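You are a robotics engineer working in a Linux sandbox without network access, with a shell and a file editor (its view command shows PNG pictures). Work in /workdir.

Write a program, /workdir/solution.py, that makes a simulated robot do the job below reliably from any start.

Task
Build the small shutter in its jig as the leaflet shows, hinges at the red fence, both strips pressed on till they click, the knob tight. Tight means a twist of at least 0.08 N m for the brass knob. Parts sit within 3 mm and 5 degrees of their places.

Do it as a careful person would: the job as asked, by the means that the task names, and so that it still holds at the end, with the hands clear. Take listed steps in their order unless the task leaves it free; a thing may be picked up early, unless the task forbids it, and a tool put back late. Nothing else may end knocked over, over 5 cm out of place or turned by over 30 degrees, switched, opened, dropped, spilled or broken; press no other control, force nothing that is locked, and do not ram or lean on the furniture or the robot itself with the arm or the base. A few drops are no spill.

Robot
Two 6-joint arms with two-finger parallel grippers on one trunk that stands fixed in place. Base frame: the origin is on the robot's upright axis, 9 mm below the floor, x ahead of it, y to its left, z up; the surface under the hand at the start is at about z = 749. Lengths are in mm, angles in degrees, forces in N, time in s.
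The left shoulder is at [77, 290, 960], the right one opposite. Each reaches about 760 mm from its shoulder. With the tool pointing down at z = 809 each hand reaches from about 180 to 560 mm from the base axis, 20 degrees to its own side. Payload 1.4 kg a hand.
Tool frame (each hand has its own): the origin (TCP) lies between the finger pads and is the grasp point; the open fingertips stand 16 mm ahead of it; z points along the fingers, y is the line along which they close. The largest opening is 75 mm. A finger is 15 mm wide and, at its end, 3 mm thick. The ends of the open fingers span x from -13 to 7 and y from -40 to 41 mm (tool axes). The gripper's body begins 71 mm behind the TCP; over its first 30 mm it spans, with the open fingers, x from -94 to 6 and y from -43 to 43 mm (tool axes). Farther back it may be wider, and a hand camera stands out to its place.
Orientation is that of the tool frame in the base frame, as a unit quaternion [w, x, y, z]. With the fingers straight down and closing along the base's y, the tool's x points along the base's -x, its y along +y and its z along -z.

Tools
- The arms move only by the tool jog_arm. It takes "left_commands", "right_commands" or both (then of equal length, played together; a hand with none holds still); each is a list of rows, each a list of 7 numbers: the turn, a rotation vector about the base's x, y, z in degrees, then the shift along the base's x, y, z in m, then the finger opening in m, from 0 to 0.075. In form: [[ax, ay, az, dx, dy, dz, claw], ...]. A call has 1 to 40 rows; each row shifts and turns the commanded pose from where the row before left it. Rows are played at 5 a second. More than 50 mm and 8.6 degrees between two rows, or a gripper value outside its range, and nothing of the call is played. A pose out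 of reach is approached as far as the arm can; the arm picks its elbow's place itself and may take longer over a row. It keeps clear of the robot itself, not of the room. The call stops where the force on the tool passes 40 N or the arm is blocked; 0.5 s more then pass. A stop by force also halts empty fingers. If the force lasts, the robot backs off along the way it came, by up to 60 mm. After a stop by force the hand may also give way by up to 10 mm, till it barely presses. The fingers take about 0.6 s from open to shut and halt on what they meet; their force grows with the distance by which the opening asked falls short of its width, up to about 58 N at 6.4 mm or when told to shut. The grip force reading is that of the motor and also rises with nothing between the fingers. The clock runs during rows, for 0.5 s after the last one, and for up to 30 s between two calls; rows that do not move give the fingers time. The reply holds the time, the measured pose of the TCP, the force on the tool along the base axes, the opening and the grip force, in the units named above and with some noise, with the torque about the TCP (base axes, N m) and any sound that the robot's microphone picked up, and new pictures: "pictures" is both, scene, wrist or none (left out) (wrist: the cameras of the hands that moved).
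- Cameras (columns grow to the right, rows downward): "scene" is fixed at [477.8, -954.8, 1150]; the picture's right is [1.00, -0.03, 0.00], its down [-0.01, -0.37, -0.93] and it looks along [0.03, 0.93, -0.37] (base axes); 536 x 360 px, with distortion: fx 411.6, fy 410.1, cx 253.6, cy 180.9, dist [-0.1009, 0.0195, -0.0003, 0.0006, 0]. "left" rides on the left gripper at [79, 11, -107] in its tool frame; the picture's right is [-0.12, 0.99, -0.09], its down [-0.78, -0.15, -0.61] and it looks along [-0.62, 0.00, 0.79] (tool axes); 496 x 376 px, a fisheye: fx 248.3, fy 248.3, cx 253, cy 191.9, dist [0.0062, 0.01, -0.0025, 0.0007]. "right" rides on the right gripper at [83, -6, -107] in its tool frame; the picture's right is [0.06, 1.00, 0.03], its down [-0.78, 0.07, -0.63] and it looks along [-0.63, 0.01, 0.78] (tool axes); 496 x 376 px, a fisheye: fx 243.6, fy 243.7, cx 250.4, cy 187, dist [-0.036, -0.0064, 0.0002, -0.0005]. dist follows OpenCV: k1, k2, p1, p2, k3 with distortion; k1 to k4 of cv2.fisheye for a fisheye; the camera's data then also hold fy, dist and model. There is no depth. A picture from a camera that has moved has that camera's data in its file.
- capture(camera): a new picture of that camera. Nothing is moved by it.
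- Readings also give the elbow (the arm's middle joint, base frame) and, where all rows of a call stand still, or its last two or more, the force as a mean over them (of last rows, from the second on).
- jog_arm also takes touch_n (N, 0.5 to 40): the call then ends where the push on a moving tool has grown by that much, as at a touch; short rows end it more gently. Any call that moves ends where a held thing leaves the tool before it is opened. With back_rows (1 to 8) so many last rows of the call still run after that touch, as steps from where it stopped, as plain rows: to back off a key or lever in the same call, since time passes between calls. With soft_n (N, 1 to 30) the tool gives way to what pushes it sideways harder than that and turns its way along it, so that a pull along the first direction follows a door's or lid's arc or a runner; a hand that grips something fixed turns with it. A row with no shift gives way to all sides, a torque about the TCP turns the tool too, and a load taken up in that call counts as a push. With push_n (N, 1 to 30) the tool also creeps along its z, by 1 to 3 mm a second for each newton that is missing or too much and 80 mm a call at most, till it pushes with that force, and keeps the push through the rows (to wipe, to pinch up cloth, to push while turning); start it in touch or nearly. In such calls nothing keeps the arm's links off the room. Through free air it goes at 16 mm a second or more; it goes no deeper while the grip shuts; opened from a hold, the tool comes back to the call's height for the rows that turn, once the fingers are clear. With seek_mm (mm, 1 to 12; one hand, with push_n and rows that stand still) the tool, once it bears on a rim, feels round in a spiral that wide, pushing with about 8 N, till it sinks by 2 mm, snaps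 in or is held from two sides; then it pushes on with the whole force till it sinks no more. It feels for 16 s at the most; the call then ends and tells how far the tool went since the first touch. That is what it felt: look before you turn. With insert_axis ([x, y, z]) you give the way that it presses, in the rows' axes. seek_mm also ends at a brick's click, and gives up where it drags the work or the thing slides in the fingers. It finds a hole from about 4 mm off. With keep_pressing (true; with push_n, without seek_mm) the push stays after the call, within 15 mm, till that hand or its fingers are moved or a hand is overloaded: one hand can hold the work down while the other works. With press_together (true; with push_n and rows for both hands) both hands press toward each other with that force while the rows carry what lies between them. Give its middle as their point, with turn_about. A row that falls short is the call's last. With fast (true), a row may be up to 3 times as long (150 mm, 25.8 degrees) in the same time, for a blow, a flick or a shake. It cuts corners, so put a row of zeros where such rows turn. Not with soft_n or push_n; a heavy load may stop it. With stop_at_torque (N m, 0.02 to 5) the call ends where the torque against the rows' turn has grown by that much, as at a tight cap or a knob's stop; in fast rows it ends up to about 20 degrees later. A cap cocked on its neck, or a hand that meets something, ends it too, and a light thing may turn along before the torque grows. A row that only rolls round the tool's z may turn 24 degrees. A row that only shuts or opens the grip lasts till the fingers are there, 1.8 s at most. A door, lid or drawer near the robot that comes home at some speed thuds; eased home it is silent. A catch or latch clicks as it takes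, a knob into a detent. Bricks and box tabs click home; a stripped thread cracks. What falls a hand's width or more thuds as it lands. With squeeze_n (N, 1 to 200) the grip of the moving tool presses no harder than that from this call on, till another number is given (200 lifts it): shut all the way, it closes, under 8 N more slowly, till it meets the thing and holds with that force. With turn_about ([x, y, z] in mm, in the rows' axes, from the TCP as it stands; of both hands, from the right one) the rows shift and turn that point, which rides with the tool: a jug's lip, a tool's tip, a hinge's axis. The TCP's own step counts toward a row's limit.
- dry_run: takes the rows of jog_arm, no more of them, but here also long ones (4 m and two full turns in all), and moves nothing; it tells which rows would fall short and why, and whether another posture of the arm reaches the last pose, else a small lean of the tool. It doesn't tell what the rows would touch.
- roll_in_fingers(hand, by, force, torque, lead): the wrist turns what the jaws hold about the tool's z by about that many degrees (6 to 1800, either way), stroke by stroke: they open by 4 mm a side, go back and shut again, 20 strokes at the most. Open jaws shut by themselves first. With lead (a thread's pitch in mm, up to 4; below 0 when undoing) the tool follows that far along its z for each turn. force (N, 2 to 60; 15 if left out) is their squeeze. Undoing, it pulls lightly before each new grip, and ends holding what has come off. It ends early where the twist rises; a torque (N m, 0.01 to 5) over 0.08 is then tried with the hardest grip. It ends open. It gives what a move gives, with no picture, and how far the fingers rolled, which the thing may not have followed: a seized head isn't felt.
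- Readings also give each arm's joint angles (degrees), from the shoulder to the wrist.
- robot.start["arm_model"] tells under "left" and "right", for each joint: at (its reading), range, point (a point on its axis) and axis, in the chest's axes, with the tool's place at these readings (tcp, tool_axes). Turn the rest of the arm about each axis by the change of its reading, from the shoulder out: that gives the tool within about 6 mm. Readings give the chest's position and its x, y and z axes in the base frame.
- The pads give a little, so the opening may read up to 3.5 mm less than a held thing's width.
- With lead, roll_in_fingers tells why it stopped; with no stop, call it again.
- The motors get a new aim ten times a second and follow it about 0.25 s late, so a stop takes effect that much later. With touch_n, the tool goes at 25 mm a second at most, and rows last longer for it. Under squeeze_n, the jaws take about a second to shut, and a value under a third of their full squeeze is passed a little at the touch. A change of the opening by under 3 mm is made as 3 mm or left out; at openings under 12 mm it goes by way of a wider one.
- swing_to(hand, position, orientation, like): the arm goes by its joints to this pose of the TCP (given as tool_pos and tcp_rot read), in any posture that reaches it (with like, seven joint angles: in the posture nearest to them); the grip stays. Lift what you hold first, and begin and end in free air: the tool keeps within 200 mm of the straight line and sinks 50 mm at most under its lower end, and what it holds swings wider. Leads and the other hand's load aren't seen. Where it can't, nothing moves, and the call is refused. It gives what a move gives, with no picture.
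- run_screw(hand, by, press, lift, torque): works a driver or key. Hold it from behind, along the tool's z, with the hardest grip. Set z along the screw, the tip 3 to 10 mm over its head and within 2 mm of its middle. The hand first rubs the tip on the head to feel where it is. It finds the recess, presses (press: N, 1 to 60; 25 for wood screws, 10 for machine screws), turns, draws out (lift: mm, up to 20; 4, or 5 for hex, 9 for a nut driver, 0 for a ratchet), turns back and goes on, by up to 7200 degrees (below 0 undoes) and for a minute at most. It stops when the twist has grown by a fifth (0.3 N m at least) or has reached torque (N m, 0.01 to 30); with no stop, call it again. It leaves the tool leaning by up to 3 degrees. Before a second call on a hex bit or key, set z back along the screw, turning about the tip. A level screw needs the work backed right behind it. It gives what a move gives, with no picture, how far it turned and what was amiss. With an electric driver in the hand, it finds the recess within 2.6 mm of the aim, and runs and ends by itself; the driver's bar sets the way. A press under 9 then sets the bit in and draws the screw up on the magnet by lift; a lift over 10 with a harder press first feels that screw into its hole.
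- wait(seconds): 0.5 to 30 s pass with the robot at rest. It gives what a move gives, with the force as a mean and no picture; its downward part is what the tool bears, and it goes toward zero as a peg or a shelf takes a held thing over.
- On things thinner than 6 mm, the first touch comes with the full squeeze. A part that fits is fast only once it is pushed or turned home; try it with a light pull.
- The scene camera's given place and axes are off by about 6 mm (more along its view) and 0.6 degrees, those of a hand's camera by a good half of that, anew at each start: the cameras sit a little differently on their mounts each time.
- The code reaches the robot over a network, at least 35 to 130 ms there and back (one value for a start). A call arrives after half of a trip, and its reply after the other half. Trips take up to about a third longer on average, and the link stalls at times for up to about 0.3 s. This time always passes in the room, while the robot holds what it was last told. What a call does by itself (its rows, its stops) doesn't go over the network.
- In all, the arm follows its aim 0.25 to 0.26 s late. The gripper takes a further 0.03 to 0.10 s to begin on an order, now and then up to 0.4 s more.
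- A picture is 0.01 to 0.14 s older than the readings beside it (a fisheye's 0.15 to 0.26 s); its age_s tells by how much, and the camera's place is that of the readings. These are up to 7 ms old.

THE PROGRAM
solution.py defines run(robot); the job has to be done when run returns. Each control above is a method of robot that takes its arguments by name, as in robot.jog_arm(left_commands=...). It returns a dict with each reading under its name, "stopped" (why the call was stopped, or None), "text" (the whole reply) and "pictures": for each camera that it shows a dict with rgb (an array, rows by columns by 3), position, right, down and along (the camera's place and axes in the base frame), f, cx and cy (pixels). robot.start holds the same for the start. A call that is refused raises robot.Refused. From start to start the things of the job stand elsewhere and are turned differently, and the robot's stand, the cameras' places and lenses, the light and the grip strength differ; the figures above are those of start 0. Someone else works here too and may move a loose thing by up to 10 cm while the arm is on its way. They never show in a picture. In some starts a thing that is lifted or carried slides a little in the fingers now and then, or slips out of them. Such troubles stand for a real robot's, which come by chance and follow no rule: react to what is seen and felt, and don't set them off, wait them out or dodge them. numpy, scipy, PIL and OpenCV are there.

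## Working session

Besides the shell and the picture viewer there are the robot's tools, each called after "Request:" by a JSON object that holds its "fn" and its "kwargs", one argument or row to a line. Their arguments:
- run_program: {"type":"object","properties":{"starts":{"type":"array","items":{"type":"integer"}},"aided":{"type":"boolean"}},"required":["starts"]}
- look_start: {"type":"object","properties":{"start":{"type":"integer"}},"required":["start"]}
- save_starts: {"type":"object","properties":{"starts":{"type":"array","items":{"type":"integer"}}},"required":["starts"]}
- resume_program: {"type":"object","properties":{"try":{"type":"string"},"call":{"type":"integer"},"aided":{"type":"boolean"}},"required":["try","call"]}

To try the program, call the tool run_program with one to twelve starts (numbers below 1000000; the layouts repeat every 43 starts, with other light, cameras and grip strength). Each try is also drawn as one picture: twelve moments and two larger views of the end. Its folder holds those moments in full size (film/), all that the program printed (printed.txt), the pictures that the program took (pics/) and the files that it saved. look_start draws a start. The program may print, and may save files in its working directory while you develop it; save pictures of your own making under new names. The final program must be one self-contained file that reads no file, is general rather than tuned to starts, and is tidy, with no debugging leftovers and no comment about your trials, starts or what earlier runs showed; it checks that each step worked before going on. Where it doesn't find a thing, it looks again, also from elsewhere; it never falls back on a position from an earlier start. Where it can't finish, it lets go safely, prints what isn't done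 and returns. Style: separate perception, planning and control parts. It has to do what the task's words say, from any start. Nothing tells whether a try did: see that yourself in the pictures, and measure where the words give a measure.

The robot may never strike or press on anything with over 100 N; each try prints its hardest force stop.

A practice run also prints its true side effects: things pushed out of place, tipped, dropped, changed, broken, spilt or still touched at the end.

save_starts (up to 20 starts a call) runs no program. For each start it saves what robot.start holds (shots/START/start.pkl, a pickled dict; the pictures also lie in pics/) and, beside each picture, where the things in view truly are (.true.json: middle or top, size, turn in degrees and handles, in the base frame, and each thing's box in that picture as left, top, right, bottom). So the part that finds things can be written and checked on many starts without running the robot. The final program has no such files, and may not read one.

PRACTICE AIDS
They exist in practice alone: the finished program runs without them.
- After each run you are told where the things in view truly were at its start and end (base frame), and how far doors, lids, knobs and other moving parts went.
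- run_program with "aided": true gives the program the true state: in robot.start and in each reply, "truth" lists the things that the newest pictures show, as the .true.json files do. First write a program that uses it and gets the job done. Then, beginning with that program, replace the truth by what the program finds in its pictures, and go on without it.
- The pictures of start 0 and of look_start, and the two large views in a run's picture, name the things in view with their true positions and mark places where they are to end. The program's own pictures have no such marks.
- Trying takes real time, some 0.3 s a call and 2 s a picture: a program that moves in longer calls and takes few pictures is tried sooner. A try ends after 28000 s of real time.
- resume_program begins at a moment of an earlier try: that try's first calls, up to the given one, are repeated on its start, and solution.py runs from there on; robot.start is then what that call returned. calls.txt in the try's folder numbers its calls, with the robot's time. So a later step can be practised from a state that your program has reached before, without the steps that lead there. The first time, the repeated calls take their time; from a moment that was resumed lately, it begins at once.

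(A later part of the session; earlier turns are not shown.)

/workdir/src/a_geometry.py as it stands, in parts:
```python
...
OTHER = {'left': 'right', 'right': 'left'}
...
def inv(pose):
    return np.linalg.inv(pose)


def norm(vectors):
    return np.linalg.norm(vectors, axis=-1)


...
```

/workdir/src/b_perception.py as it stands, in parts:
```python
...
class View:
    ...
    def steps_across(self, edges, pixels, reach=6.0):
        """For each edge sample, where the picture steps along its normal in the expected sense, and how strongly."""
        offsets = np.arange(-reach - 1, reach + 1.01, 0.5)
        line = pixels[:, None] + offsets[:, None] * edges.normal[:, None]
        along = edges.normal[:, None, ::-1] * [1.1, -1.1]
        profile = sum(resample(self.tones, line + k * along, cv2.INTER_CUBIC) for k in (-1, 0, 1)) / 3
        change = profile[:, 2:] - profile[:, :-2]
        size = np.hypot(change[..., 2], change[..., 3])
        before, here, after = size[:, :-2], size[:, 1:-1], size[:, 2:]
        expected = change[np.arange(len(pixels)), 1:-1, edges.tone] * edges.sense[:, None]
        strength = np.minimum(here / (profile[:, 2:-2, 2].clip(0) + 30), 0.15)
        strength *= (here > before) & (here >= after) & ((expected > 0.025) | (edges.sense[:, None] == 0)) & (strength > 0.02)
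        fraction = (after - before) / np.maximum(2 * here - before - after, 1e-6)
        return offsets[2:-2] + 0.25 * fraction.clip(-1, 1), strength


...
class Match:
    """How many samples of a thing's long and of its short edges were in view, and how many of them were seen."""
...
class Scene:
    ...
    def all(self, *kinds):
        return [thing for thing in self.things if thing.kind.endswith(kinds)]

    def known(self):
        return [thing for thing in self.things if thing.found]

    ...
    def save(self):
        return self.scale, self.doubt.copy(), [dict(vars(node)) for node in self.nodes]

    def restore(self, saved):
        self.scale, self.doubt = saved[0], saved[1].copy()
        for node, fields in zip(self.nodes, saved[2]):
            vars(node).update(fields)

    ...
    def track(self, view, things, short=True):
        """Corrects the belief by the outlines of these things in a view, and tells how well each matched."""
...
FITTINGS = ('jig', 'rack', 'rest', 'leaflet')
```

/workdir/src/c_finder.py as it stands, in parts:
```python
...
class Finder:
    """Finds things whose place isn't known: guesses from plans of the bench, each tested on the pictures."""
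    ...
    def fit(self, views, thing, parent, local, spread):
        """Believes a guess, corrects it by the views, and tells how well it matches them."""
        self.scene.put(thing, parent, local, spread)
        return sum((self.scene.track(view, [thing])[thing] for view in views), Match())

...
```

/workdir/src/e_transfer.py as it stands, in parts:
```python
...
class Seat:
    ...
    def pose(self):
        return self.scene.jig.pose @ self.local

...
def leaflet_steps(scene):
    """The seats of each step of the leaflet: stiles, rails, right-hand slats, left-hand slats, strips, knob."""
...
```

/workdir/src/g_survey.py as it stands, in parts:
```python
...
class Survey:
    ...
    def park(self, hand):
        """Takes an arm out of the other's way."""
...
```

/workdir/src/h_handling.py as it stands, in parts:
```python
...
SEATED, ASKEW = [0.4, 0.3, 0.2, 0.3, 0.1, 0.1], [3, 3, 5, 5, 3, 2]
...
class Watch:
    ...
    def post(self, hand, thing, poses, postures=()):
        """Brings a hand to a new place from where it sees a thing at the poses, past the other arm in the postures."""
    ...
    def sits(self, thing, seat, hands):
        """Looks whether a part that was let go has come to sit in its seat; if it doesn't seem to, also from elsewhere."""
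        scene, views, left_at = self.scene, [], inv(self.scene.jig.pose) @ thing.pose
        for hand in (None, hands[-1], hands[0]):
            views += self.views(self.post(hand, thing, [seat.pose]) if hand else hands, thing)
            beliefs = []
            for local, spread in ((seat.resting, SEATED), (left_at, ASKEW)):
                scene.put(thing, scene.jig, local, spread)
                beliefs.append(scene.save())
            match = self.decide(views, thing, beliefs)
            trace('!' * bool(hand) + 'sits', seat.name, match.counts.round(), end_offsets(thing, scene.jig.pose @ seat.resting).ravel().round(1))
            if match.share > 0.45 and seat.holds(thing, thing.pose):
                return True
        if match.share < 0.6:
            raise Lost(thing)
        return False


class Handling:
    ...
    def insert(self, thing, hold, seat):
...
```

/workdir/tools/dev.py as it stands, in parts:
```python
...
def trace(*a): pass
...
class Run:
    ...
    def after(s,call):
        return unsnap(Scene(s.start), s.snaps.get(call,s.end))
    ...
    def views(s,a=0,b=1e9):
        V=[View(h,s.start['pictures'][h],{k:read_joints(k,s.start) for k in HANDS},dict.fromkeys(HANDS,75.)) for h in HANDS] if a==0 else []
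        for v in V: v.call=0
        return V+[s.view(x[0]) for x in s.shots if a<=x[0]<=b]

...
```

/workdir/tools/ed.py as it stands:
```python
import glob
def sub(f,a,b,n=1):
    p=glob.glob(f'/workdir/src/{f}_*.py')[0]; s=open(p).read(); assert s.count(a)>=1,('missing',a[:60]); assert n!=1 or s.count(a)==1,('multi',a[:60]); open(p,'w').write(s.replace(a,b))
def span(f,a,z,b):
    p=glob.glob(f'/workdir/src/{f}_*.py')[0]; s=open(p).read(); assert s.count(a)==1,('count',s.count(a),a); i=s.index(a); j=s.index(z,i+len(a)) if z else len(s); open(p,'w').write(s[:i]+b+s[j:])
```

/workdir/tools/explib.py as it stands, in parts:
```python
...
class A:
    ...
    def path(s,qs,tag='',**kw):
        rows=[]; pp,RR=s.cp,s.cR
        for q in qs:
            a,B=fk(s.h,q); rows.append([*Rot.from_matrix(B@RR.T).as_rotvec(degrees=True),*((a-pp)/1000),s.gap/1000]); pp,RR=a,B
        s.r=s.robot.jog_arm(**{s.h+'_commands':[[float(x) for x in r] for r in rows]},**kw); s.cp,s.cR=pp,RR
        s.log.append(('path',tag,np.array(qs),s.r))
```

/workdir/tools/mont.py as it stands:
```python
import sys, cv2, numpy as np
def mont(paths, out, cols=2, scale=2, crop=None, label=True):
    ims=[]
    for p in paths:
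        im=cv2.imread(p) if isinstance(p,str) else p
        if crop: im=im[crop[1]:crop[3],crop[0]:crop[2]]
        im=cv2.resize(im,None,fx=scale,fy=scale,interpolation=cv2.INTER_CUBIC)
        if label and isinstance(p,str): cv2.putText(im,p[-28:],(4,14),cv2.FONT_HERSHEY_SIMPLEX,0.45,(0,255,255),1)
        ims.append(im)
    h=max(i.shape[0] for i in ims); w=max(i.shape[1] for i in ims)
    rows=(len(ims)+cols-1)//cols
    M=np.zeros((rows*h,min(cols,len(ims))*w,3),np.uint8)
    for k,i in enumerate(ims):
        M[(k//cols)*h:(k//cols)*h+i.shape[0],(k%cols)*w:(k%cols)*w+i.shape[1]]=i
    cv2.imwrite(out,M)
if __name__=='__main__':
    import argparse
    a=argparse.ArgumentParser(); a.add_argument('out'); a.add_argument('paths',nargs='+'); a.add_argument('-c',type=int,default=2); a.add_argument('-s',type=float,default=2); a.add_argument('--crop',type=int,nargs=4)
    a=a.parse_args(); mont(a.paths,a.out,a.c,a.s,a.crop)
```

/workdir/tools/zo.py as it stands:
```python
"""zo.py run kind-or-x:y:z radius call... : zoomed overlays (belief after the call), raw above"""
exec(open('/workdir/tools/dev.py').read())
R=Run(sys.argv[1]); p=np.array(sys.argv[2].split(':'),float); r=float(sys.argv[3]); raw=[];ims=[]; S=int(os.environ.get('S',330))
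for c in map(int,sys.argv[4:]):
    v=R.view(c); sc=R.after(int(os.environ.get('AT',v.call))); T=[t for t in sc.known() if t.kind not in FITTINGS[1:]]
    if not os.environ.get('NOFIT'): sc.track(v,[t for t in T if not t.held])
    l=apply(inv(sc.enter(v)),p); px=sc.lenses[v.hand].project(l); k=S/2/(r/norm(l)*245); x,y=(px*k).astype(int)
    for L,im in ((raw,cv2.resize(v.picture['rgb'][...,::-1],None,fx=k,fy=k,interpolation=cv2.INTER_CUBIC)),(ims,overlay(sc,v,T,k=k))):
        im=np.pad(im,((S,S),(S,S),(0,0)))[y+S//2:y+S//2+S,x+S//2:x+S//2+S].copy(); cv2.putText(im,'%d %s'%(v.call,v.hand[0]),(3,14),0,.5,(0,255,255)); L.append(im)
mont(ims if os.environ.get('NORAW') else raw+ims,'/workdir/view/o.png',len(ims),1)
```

View /workdir/view/o.png

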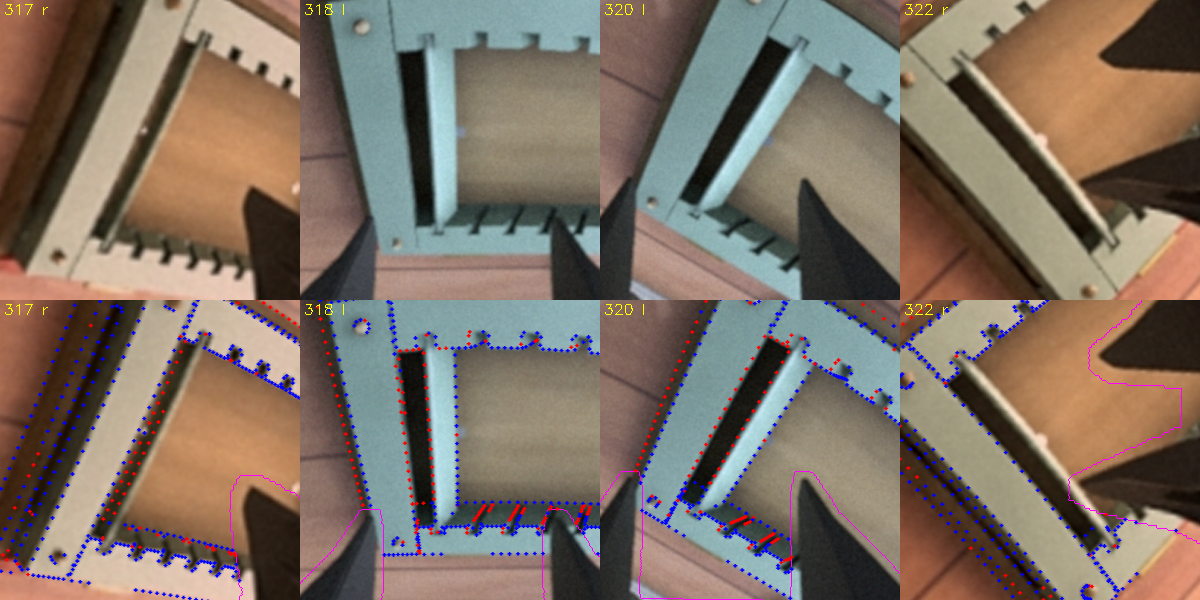

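```bash
cd /workdir && cat > /tmp/k.py <<'E'
exec(open('/workdir/tools/dev.py').read())
for n in ('037_start26','037_start22','036_start14','036_start3','036_start17'):
    R=Run(n); out=[]
    for l in open(R.dir+'/trace.txt'):
        if ' sits slat' in l:
            c=int(l.split('|')[0]); sc=R.after(c); k=int(l.split('slat ')[1][0]); seat=leaflet_steps(sc)[1+k][0]; t=min(sc.all('slat'),key=lambda t:norm((t.pose-seat.pose)[:3,3])); m=Match(); m2=Match()
            for v in R.views(c-1,c): sc.track(v,[sc.jig]+[x for x in sc.known() if x.parent is sc.jig and x is not t and x.kind not in FITTINGS])
            sv=sc.save(); m=Finder(sc).fit(R.views(c-1,c),t,sc.jig,seat.resting,SEATED); sc.restore(sv)
            if k<8:
                t2=[x for x in sc.all('slat') if x.parent is not sc.jig and x is not t][0]; m2=Finder(sc).fit(R.views(c-1,c),t2,sc.jig,leaflet_steps(sc)[2+k][0].resting,SEATED)
            out.append('%d/%d'%(100*m.share,100*m2.share))
    print(n,*out)
E
python3 /tmp/k.py; python3 - <<'E'
import sys; sys.path.insert(0,'tools')
from ed import *
sub('b','''        """For each edge sample, where the picture steps along its normal in the expected sense, and how strongly."""''',
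'''        """For each edge sample, where the picture steps along its normal in the expected sense, and how strongly.

        Wood in deep shadow has no colour, so a large step in lightness also counts as one in coolness.
        """''')
sub('b',"""edges.tone] * edges.sense[:, None]
""","""edges.tone] * edges.sense[:, None]
        expected = np.maximum(expected, change[:, 1:-1, 0] * edges.sense[:, None] - 0.18)
""")
sub('h',"""            views += self.views(self.post(hand, thing, [seat.pose]) if hand else hands, thing)
""","""            if hand:
                self.survey.park(OTHER[hand])
            views += self.views(self.post(hand, thing, [seat.pose]) if hand else hands, thing)
""")
E
echo; python3 /tmp/k.py; awk -F'|' '$1>=738 && $1<=840' runs/037_start21/trace.txt | grep -v "settle\|fixed\|sight\|inserted" | cut -c1-135 | uniq | head -34
```

```text
037_start26 35/0
037_start22 39/1 59/1 61/5 29/11
036_start14 86/6 78/2 85/4 75/0 65/1 71/2 68/0 88/0
036_start3 70/1 58/2 58/4 56/1 62/0 59/1 62/0 89/0
036_start17 68/2 57/1 64/1 71/2 76/2 69/9 74/3 92/0

037_start26 57/0
037_start22 66/1 94/1 96/5 31/9
036_start14 91/8 79/2 98/5 96/0 91/1 86/2 90/0 97/0
036_start3 77/1 94/2 94/4 88/1 87/0 92/1 93/0 95/0
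036_start17 96/2 94/1 94/1 93/2 89/2 72/9 81/3 94/0
744|1741 down 3.71 [-2.48 -0.3  -3.06 -0.03 -0.31 -0.02]
746|1745 gripped 29.40 30.54 [-1.19  0.55 -0.91 -0.08 -0.15 -0.01]
747|1747 moves [np.float64(3.1)]
747|1747 move two-hole strip 3.07 True left left False True
756|1765 lined 0.73 [-0.13  0.27 -1.03 -0.13 -0.61 -1.89] [0.94 0.31 0.44 0.91 0.16 0.08]
761|1788 felt 57.00 12.65 [ 2.67  3.29 -4.19] [-4.28 -7.28 -4.83] [-4.74 -3.48 -5.1 ]
762|1790 !trouble the two-hole strip didn't go in
763|1793 moves [np.float64(2.3)]
763|1793 move two-hole strip 2.29 True left left False True
773|1812 lined 2.21 [-0.28 -0.98 -1.5  -0.28 -2.18 -0.66] [1.07 0.31 0.5  0.77 0.18 0.08]
776|1816 lined 0.87 [-0.3  -0.43  0.64 -0.3  -0.81  0.4 ] [0.84 0.26 0.44 0.74 0.16 0.07]
781|1838 felt 54.00 16.70 [ 1.64  5.91 -4.11] [-7.19 -8.26 -5.  ] [-6.23 -4.29 -5.17]
782|1840 !trouble the two-hole strip didn't go in
783|1843 moves [np.float64(2.9)]
783|1843 move two-hole strip 2.89 True left left False True
791|1857 lined 1.10 [-0.1  -0.16 -1.14 -0.11  1.09 -0.43] [0.4  0.28 0.39 0.61 0.14 0.08]
796|1880 felt 55.00 9.86 [-1.15  3.88 -4.14] [-4.74 -5.3  -4.35] [-3.98 -1.94 -4.39]
801|1887 in two-hole strip left [-1.8  1.   5.1 -1.9  1.8 -0.5]
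802|1889 !trouble the two-hole strip didn't go in
803|1892 moves [None]
803|1892 !trouble nowhere to put the two-hole strip
803|1892 moves [np.float64(3.2)]
803|1892 move two-hole strip 3.21 True left left False True
813|1912 lined 2.12 [-1.46  0.81  1.76 -1.46  1.49  1.75] [0.68 0.33 0.42 0.56 0.15 0.08]
816|1915 lined 0.76 [-0.59 -0.28  1.08 -0.59  0.13  2.32] [0.53 0.27 0.38 0.55 0.15 0.08]
821|1938 felt 48.00 12.09 [ 2.9   4.89 -3.78] [-2.21 -6.06 -4.38] [-1.15 -2.35 -4.18]
822|1940 !trouble the two-hole strip didn't go in
823|1942 moves [np.float64(3.4)]
823|1942 move two-hole strip 3.43 True left left False True
831|1957 lined 1.15 [ 0.45 -0.97 -0.12  0.45 -1.06  0.33] [0.73 0.25 0.47 0.55 0.2  0.08]
836|1980 felt 57.00 12.91 [ 1.45  2.26 -3.45] [-5.91 -8.34 -4.14] [-4.98 -4.05 -4.46]
837|1982 !trouble the two-hole strip didn't go in
838|1985 moves [None]
838|1985 !trouble nowhere to put the two-hole strip
```

```bash
cd /workdir && rm -f view/o.png; NOFIT=1 S=330 python3 tools/zo.py 037_start21 603:122:790 190 755 756 800 801;  python3 - <<'E'
exec(open('/workdir/tools/dev.py').read())
R=Run('037_start21')
for c in (756,776,791,801,816,831):
    sc=R.after(c); t=sc.all('two-hole strip')[0]; T={x['name']:x for k in (c-2,c-1) for x in R.calls[k][2].get('truth',[])}
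    a=[x for n,x in T.items() if 'two-hole' in n][0]; b=[x for n,x in T.items() if 'hinged' in n][0]; g=inv(t.local)
    print(c,'grasp',g[:3,3].round(),g[:3,2],'true',a['centre'],a['yaw'],a['tilt'],b['centre'],b['yaw'],'bel',(t.pose-sc.all('hinged stile')[0].pose)[:3,3],t.pose[2,:3],sc.tools['left'].joints.round())
E
grep -h -A1 " felt " runs/03[67]*/trace.txt | grep -v "^--" | awk '/felt/{f=$4;next}{k=($2=="in")?"in":"NO"; n=$0; sub(/.*(in|the) (right |left )?/,"",n); if($0~/strip/){printf "%s%s ", (k=="NO"?"*":""), f}}'
```

```text
756 grasp [-50.  -0.  15.] [ 0.34  0.02 -0.94] true [585.0, 186.0, 798.0] 102.0 7 [603.0, 121.0, 770.0] -78.0 bel [-0.04  0.02 31.23] [-0.    0.13  0.99] [-14.  58.  56.  50.  14.  61.]
776 grasp [-51.  -1.  14.] [ 0.37  0.03 -0.93] true [584.0, 187.0, 800.0] 102.0 6 [603.0, 121.0, 770.0] -78.0 bel [-0.65  0.06 32.59] [-0.    0.08  1.  ] [-13.  60.  53.  52.  17.  61.]
791 grasp [-49.  -0.  13.] [ 0.4   0.03 -0.92] true [586.0, 185.0, 798.0] 103.0 7 [603.0, 121.0, 770.0] -78.0 bel [ 0.54  0.17 31.37] [0.   0.09 1.  ] [-13.  59.  55.  50.  18.  61.]
801 grasp [-46.  -0.  12.] [ 0.42  0.03 -0.91] true [587.0, 183.0, 790.0] 103.0 7 [603.0, 122.0, 770.0] -78.0 bel [ 0.74  1.96 21.63] [-0.02  0.1   0.99] [-13.  59.  57.  47.  18.  61.]
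816 grasp [-42.  -0.  12.] [ 0.43  0.03 -0.9 ] true [587.0, 178.0, 800.0] 103.0 4 [603.0, 122.0, 770.0] -78.0 bel [-0.17  0.49 33.23] [0.01 0.05 1.  ] [-12.  62.  48.  55.  21.  61.]
831 grasp [-41.  -0.  11.] [ 0.45  0.03 -0.89] true [587.0, 174.0, 799.0] 102.0 6 [603.0, 122.0, 770.0] -78.0 bel [-0.82 -0.75 32.11] [0.   0.09 1.  ] [-12.  59.  56.  47.  21.  61.]
*12.65 *16.70 *12.09 *12.91 
```

View /workdir/view/o.png

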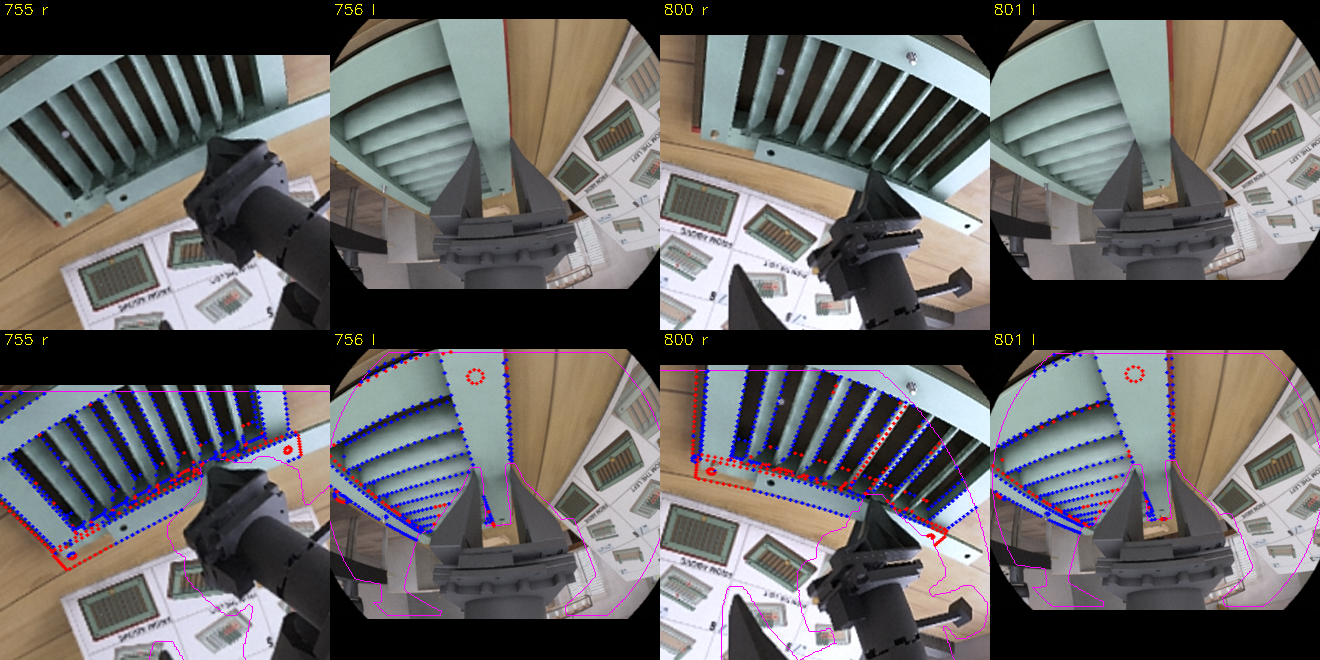

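```bash
cd /workdir && wc -l src/* && cat src/h_handling.py
```

```text
   372 src/a_geometry.py
   508 src/b_perception.py
   420 src/c_finder.py
   161 src/d_planning.py
   457 src/e_transfer.py
   168 src/f_control.py
   150 src/g_survey.py
   358 src/h_handling.py
   134 src/i_job.py
  2728 total


LYING, PUSHED = [1.0, 1.0, 0.15, 0.1, 0.05, 0.4], [7, 7, 0.15, 0.1, 0.05, 3]
STEADY, SLIPPED = [0.15, 0.03, 0.15, 0.1, 0.15, 0.03], [4, 0.03, 3, 0.3, 4, 0.03]
SEATED, ASKEW = [0.4, 0.3, 0.2, 0.3, 0.1, 0.1], [3, 3, 5, 5, 3, 2]


def clicked(arm):
    return 'snap' in arm.heard or 'click' in arm.heard


class Watch:
    """Looks at the thing being handled."""

    def __init__(self, scene, arms, survey):
        self.scene, self.arms, self.survey, self.places = scene, arms, survey, []

    def post(self, hand, thing, poses, postures=()):
        """Brings a hand to a new place from where it sees a thing at the poses, past the other arm in the postures."""
        spine = np.outer([-1, -0.9, -0.5, 0, 0.5, 0.9, 1], [thing.half[0] + 8, 0, 0])
        points = np.vstack([apply(pose, spine) for pose in poses])
        route = self.survey.lookouts[hand].route(points, unlike=self.places, others=postures)
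        if route:
            self.arms[hand].travel(route, OPEN)
            self.places.append(self.scene.cameras[hand].pose[:3, 3])
        return [hand] if route else []

    def views(self, hands, but):
        """New views, tied to the jig and to what sits in it."""
        scene, views = self.scene, [self.arms[hand].look() for hand in hands]
        fixed = [thing for thing in scene.known() if thing.parent is scene.jig and thing.kind not in FITTINGS]
        for view in views:
            matches = scene.track(view, [scene.jig] + [thing for thing in fixed if thing is not but])
            trace('fixed', view.hand, ' '.join('%d/%d' % (m.seen, m.total) for m in matches.values()))
        return views

    def decide(self, views, thing, beliefs):
        """Fits saved beliefs about a thing to the views; keeps the first unless a later one is clearly better."""
        scene, best = self.scene, None
        for belief in beliefs:
            scene.restore(belief)
            was = thing.local
            match = sum((scene.track(view, [thing])[thing] for view in views), Match())
            trace('sight', thing.kind, match.counts.round(), to_twist(inv(was) @ thing.local))
            if not best or match.score > best[0].score + 3 + 0.06 * match.total and match.share > best[0].share + 0.02:
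                best = match, scene.save()
        scene.restore(best[1])
        return best[0]

    def sight(self, thing, hands):
        """Looks whether a thing is where it is believed to be, or near it."""
        views, beliefs = self.views(hands, thing), []
        for spread in (STEADY, SLIPPED) if thing.held else (LYING, PUSHED):
            self.scene.loosen(thing, spread, thing.parent.pose if thing.held else level_frame(thing.pose))
            beliefs.append(self.scene.save())
        return self.decide(views, thing, beliefs)

    def sits(self, thing, seat, hands):
        """Looks whether a part that was let go has come to sit in its seat; if it doesn't seem to, also from elsewhere."""
        scene, views, left_at = self.scene, [], inv(self.scene.jig.pose) @ thing.pose
        for hand in (None, hands[-1], hands[0]):
            if hand:
                self.survey.park(OTHER[hand])
            views += self.views(self.post(hand, thing, [seat.pose]) if hand else hands, thing)
            beliefs = []
            for local, spread in ((seat.resting, SEATED), (left_at, ASKEW)):
                scene.put(thing, scene.jig, local, spread)
                beliefs.append(scene.save())
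            match = self.decide(views, thing, beliefs)
            trace('!' * bool(hand) + 'sits', seat.name, match.counts.round(), end_offsets(thing, scene.jig.pose @ seat.resting).ravel().round(1))
            if match.share > 0.45 and seat.holds(thing, thing.pose):
                return True
        if match.share < 0.6:
            raise Lost(thing)
        return False


class Handling:
    """Takes, carries and puts things, with a look before and after each move."""
    TIGHT = 0.15

    def __init__(self, scene, arms, survey):
        self.scene, self.arms, self.survey, self.watch = scene, arms, survey, Watch(scene, arms, survey)

    def hover(self, hand, poses, opening=None):
        """Travels to the first of the tool poses that the arm can take freely, or else to the last.

        At full stretch, the higher of them are taken a little farther in.
        """
        arm, space, poses = self.arms[hand], Space(self.scene, hand), list(poses)
        inward = unit((SHOULDER[hand] - poses[-1][:3, 3]) * [1, 1, 0])
        for pose in poses:
            if not arm.tool.joints_for(pose)[2] > 48:
                pose = shift(*0.25 * inward * (pose - poses[-1])[2, 3]) @ pose
            joints = arm.tool.joints_for(pose)
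            if joint_room(joints) > 1 and space.room(joints, opening, 8) >= 8:
                break
        arm.travel(space.route(arm.reaching(pose), opening), opening)

    def confirm(self, thing, hand):
        match = self.watch.sight(thing, [hand])
        if match.share < (0.6 if thing.kind == 'knob' else 0.5) and match.total > 8:
            raise Lost(thing)

    def feel(self, thing, hold):
        """Checks by the opening of the fingers that they have the thing."""
        gap = self.scene.tools[hold.hand].gap
        if not max(hold.width - 4.5 - 9 * (thing.kind == 'knob'), 1.5) < gap < hold.width + 2.5:
            trace('!gap', gap, hold.width)
            raise Lost(thing)

    def take(self, thing, hold):
        arm, leaning = self.arms[hold.hand], inv(thing.pose) @ hold.pose

        def tool(back=0.0):
            return thing.pose @ shift(*hold.way * back) @ leaning @ hold.grasp

        def short():
            return (inv(thing.pose) @ (arm.tool.pose - tool()))[:3, 3] @ hold.way

        self.survey.park(OTHER[hold.hand])
        self.hover(hold.hand, map(tool, (90, 60, hold.rise)), OPEN)
        self.confirm(thing, hold.hand)
        arm.settle(tool(hold.depth + 14), 2.5, 4, hold.opening)
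        self.confirm(thing, hold.hand)
        arm.settle(tool(hold.depth + 9), 1.5)
        arm.glide(tool())
        trace('down', short(), to_twist(inv(tool()) @ arm.tool.pose))
        if 0.7 + 0.15 * hold.depth < abs(short()) < 9:
            arm.settle(tool(), 2.5, 0.7 + 0.15 * hold.depth)
        if short() > 0.6 * hold.depth:
            trace('!short', short())
            raise Lost(thing)
        arm.grip(0)
        trace('gripped', arm.tool.gap, hold.width, to_twist(inv(tool()) @ arm.tool.pose))
        self.feel(thing, hold)
        rise = thing.pose[:3, :3] @ hold.way * hold.rise
        self.clasp(thing, hold, tool())
        arm.glide(shift(*rise) @ arm.tool.pose, stride=8)
        self.feel(thing, hold)

    def clasp(self, thing, hold, aimed):
        """Takes in that the fingers have shut on a thing, which centres it and turns it parallel to the pads."""
        scene, tool = self.scene, self.scene.tools[hold.hand]
        lean = norm(to_twist(inv(hold.tool(thing.pose)) @ aimed)[3:])
        scene.attach(thing, tool)
        thing.local = from_twist(to_twist(inv(tool.pose) @ aimed) * [1, 0, 1, 0, 1, 0]) @ inv(hold.grasp)
        scene.loosen(thing, [0.5, 0.4, 0.5 + lean / 8, 0.3, 0.7, 0.3], tool.pose)
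        scene.loosen(thing, [0, 0, 0, 0.8 + lean / 4, 0, 0])

    def let_go(self, thing, hold, clear=14):
        arm = self.arms[hold.hand]
        arm.grip(hold.opening)
        arm.glide(shift(*thing.pose[:3, :3] @ hold.way * (hold.depth + clear)) @ arm.tool.pose, stride=8)

    def pass_on(self, thing, giving, taking):
        giver, taker = self.arms[giving.hand], self.arms[taking.hand]
        self.survey.park(taking.hand)
        self.hover(giving.hand, [giving.tool(giving.pose)])
        giver.settle(giving.tool(giving.pose), 5, 5)
        self.hover(taking.hand, [taking.tool(thing.pose, Meeting.APPROACH)], taking.opening)
        self.feel(thing, giving)
        self.watch.sight(thing, [taking.hand, giving.hand])
        taker.settle(taking.tool(thing.pose, 30), 3)
        taker.glide(taking.tool(thing.pose), stride=5)
        taker.grip(0)
        trace('taken', taker.tool.gap, to_twist(inv(taking.tool(thing.pose)) @ taker.tool.pose))
        if abs(taker.tool.gap + 1 - taking.width) > 2.5:
            self.let_go(thing, taking, 30)
            raise Trouble('the %s was not passed on' % thing.kind)
        self.clasp(thing, taking, taking.tool(thing.pose))
        self.let_go(thing, giving, 30)
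        self.scene.loosen(thing, [2, 0, 2, 0, 1.5, 0], taker.tool.pose)
        self.survey.park(giving.hand)
        self.feel(thing, taking)

    def set_down(self, thing, hold):
        scene, arm = self.scene, self.arms[hold.hand]
        self.survey.park(OTHER[hold.hand])
        self.hover(hold.hand, [hold.tool(hold.pose, back) for back in (50, hold.rise)])
        self.feel(thing, hold)
        self.watch.sight(thing, [hold.hand])
        self.feel(thing, hold)
        arm.settle(shift(z=14) @ hold.pose @ inv(thing.local), 2.5)
        arm.glide(shift(z=-2) @ hold.pose @ inv(thing.local))
        trace('set down', to_twist(inv(hold.pose) @ thing.pose))
        scene.put(thing, scene.table, inv(scene.table.pose) @ hold.pose, np.zeros(6))
        scene.loosen(thing, [3, 3, 0.3, 0.1, 0.1, 1.5], level_frame(thing.pose))
        self.let_go(thing, hold)

    def drag(self, thing, plan):
        """Draws a part nearer with the fingertips hooked over its far edge."""
        arm = self.arms[plan.hand]
        self.survey.park(OTHER[plan.hand])
        self.hover(plan.hand, [shift(z=rise) @ thing.pose @ plan.touch for rise in (80, 50, 30)], 0)
        self.confirm(thing, plan.hand)
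        arm.settle(shift(z=18) @ thing.pose @ plan.touch, 3)
        self.confirm(thing, plan.hand)
        touch, force = thing.pose @ plan.touch, np.array([0, 0, -2.5])
        arm.glide(touch)
        arm.glide(touch, force=force)
        arm.glide(shift(*plan.pull) @ touch, stride=6, force=force + 1.5 * unit(plan.pull))
        trace('!dragged', plan.pull, (arm.tool.pose - touch)[:3, 3], arm.reply[plan.hand + '_contact_force'])
        thing.local = thing.local @ plan.outcome
        arm.rise(45)
        thing.found = False

    def line_up(self, thing, hold, seat, step, eyes):
        """Brings a held part to a pose against its seat."""
        for _ in range(4):
            self.arms[hold.hand].settle(seat.pose @ step @ inv(thing.local), 1.2)
            self.feel(thing, hold)
            self.watch.sight(thing, eyes)
            error = norm(end_offsets(thing, seat.pose @ step) * [1, 1, 0.2]).max()
            trace('lined', error, end_offsets(thing, seat.pose @ step).ravel(), self.scene.spread(thing, self.scene.jig))
            if error < 1.5:
                return
        if error > 3.5:
            raise Trouble('the %s could not be lined up' % seat.name)

    def lower(self, thing, arm, seat, way, eyes):
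        """Lowers a part that is lined up into its seat, and tells whether it went in."""
        def tool(step, deeper=0.0):
            return seat.pose @ shift(z=-deeper) @ step @ inv(thing.local)

        def too_high():
            trace('inserted', end_offsets(thing, seat.pose @ way[-1]).ravel())
            return end_offsets(thing, seat.pose @ way[-1])[:, 2].max()

        if seat.pegged:
            arm.glide(tool(way[0], seat.HOVER + 1))
            if not arm.feel_in(tool(way[0], seat.HOVER + 0.5)):
                return False
        arm.glide(*map(tool, way[1:]))
        for deeper in (2, 5):
            if too_high() > 2:
                arm.shake(arm.reaching(tool(way[-1], deeper)))
        self.watch.sight(thing, eyes)
        trace('in', seat.name, arm.hand, end_offsets(thing, seat.pose @ way[-1]).ravel().round(1))
        return too_high() < (7 if thing.kind == 'knob' else 4.5)

    def insert(self, thing, hold, seat):
        scene, arm, alike = self.scene, self.arms[hold.hand], symmetries(thing.kind)
        lean, turned = divmod(hold.which, len(alike))
        way = seat.way_in(seat.leans[lean])
        scene.relabel(thing, inv(alike[turned]))
        hold.way, arm.heard = np.array([0, 0, 1]), ''
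        self.survey.park(OTHER[hold.hand])
        self.hover(hold.hand, [seat.pose @ way[0] @ shift(z=back) @ inv(thing.local) for back in (25, 12, 0)])
        self.feel(thing, hold)
        lowest = arm.reaching(seat.pose @ way[-1] @ inv(thing.local))
        eyes = self.watch.post(OTHER[hold.hand], thing, [thing.pose, seat.pose], [lowest]) + [hold.hand]
        self.watch.sight(thing, eyes)
        self.line_up(thing, hold, seat, way[0], eyes)
        if not self.lower(thing, arm, seat, way, eyes):
            arm.glide(seat.pose @ way[0] @ inv(thing.local), stride=5)
            scene.loosen(thing, np.multiply(SLIPPED, 0.5), arm.tool.pose)
            raise Trouble("the %s didn't go in" % seat.name)
        scene.attach(thing, scene.table)
        self.let_go(thing, hold)
        self.hover(hold.hand, [shift(z=rise) @ arm.tool.pose for rise in (70, 45, 20, 0)], OPEN)
        if not self.watch.sits(thing, seat, eyes):
            scene.attach(thing, scene.table)
            raise Trouble('the %s sits askew' % seat.name)
        self.accept(thing, seat, 'strip' in seat.kind and clicked(arm))

    def accept(self, thing, seat, fast=False):
        self.scene.attach(thing, self.scene.jig)
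        self.scene.constrain(thing, self.scene.jig, seat.resting, SEATED)
        seat.thing, seat.fast = thing, fast

    def press(self, seat, opening=15):
        """Presses on the middle of a strip, harder and harder, till it clicks."""
        plan = plan_press(self.scene, seat, opening)
        if not plan:
            raise Trouble("the %s can't be reached to press it" % seat.name)
        arm, touch = self.arms[plan[0]], plan[1]
        self.survey.park(OTHER[arm.hand])
        self.hover(arm.hand, [seat.pose @ shift(z=rise) @ touch for rise in (60, 40, 30)], OPEN)
        self.watch.views([arm.hand], None)
        arm.settle(seat.pose @ shift(z=18) @ touch, 2, opening=opening)
        arm.glide(seat.pose @ touch)
        arm.heard = ''
        for force in (14, 22, 30, 38):
            arm.push(np.array([0, 0, -force]))
            seat.fast = clicked(arm)
            if seat.fast:
                break
        trace('!pressed', seat.name, force, seat.fast)
        arm.rise(30)
        if not seat.fast:
            raise Trouble("the %s didn't click" % seat.name)

    def stroke(self, arm, poses, friction, warily):
        """Turns the knob through the poses, in small steps once it is stiff. Gives the twist that it then bears, or 0."""
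        stiff = []
        while len(poses) and len(stiff) < 5:
            count = 1 if stiff or warily else 5
            twist, poses = arm.twist(poses[:count]) - friction, poses[count:]
            if arm.reply['stopped']:
                break
            stiff = stiff + [twist] if twist > self.TIGHT / 2 else []
        trace('stroke', np.round(stiff, 2))
        return np.mean(stiff[-4:]) if len(stiff) > 2 else 0

    def tighten(self, seat, opening=46):
        """Screws the knob down stroke by stroke, till it bears enough twist beyond the friction of the bare wrist.

        The fingers squeeze so lightly that they slip before the thread is harmed, and harder only if they slip too soon.
        """
        hand, stroke = plan_stroke(self.scene, seat, opening)
        if len(stroke) < 8:
            raise Trouble("the knob can't be reached to turn it")
        arm, squeeze, warily = self.arms[hand], 20, False
        self.survey.park(OTHER[hand])
        self.hover(hand, [seat.pose @ shift(z=rise) @ stroke[0] for rise in (60, 40, 25)], OPEN)
        self.watch.views([hand], seat.thing)
        poses = seat.pose @ stroke
        arm.settle(shift(z=20) @ poses[0], 3, opening=opening)
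        arm.settle(poses[0], 2, 2)
        friction = np.mean([arm.twist(leg) for leg in np.array_split(poses[1:], 7)])
        for _ in range(500 // len(poses)):
            arm.travel([arm.reaching(pose) for pose in poses[norm((poses - arm.tool.pose)[:, :3, 0]).argmin()::-1]])
            arm.settle(poses[0], 1.5, 2)
            if abs(arm.grip(0, squeeze) - 2 * seat.thing.half[0]) > 10:
                raise Lost(seat.thing)
            twist = self.stroke(arm, poses[1:], friction, warily)
            tight, warily, squeeze = twist > self.TIGHT, arm.reply['stopped'], min(squeeze + 12 * (twist > 0), 56)
            arm.grip(opening)
            if tight:
                break
        trace('!tightened', hand, len(stroke), _, friction, squeeze, twist)
        arm.rise(25)
        self.hover(hand, [shift(z=rise) @ arm.tool.pose for rise in (40, 20, 0)], OPEN)
        seat.fast = tight
        seat.fast = self.watch.sits(seat.thing, seat, [hand]) and tight
        if not seat.fast:
            raise Trouble("the knob didn't come tight")

    def abandon(self, thing):
        """Lowers a held thing onto whatever is below it and lets go."""
        arm = self.arms[thing.parent.hand]
        space, low = Space(self.scene, arm.hand), arm.tool.pose
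        for pose in shift(z=-np.arange(0, 350, 2)) @ low:
            joints = arm.tool.joints_for(pose)
            if joint_room(joints) < 0 or space.room(joints, enough=1) < 0:
                break
            low = pose
        arm.glide(low, stride=8)
        self.scene.attach(thing, self.scene.table)
        arm.grip(arm.tool.gap + 14)
        arm.rise(50)

    def back_off(self):
        """Lifts each hand that is close to something."""
        for hand, arm in self.arms.items():
            if Space(self.scene, hand).room(arm.tool.joints, enough=12) < 12:
                arm.rise(40)
```

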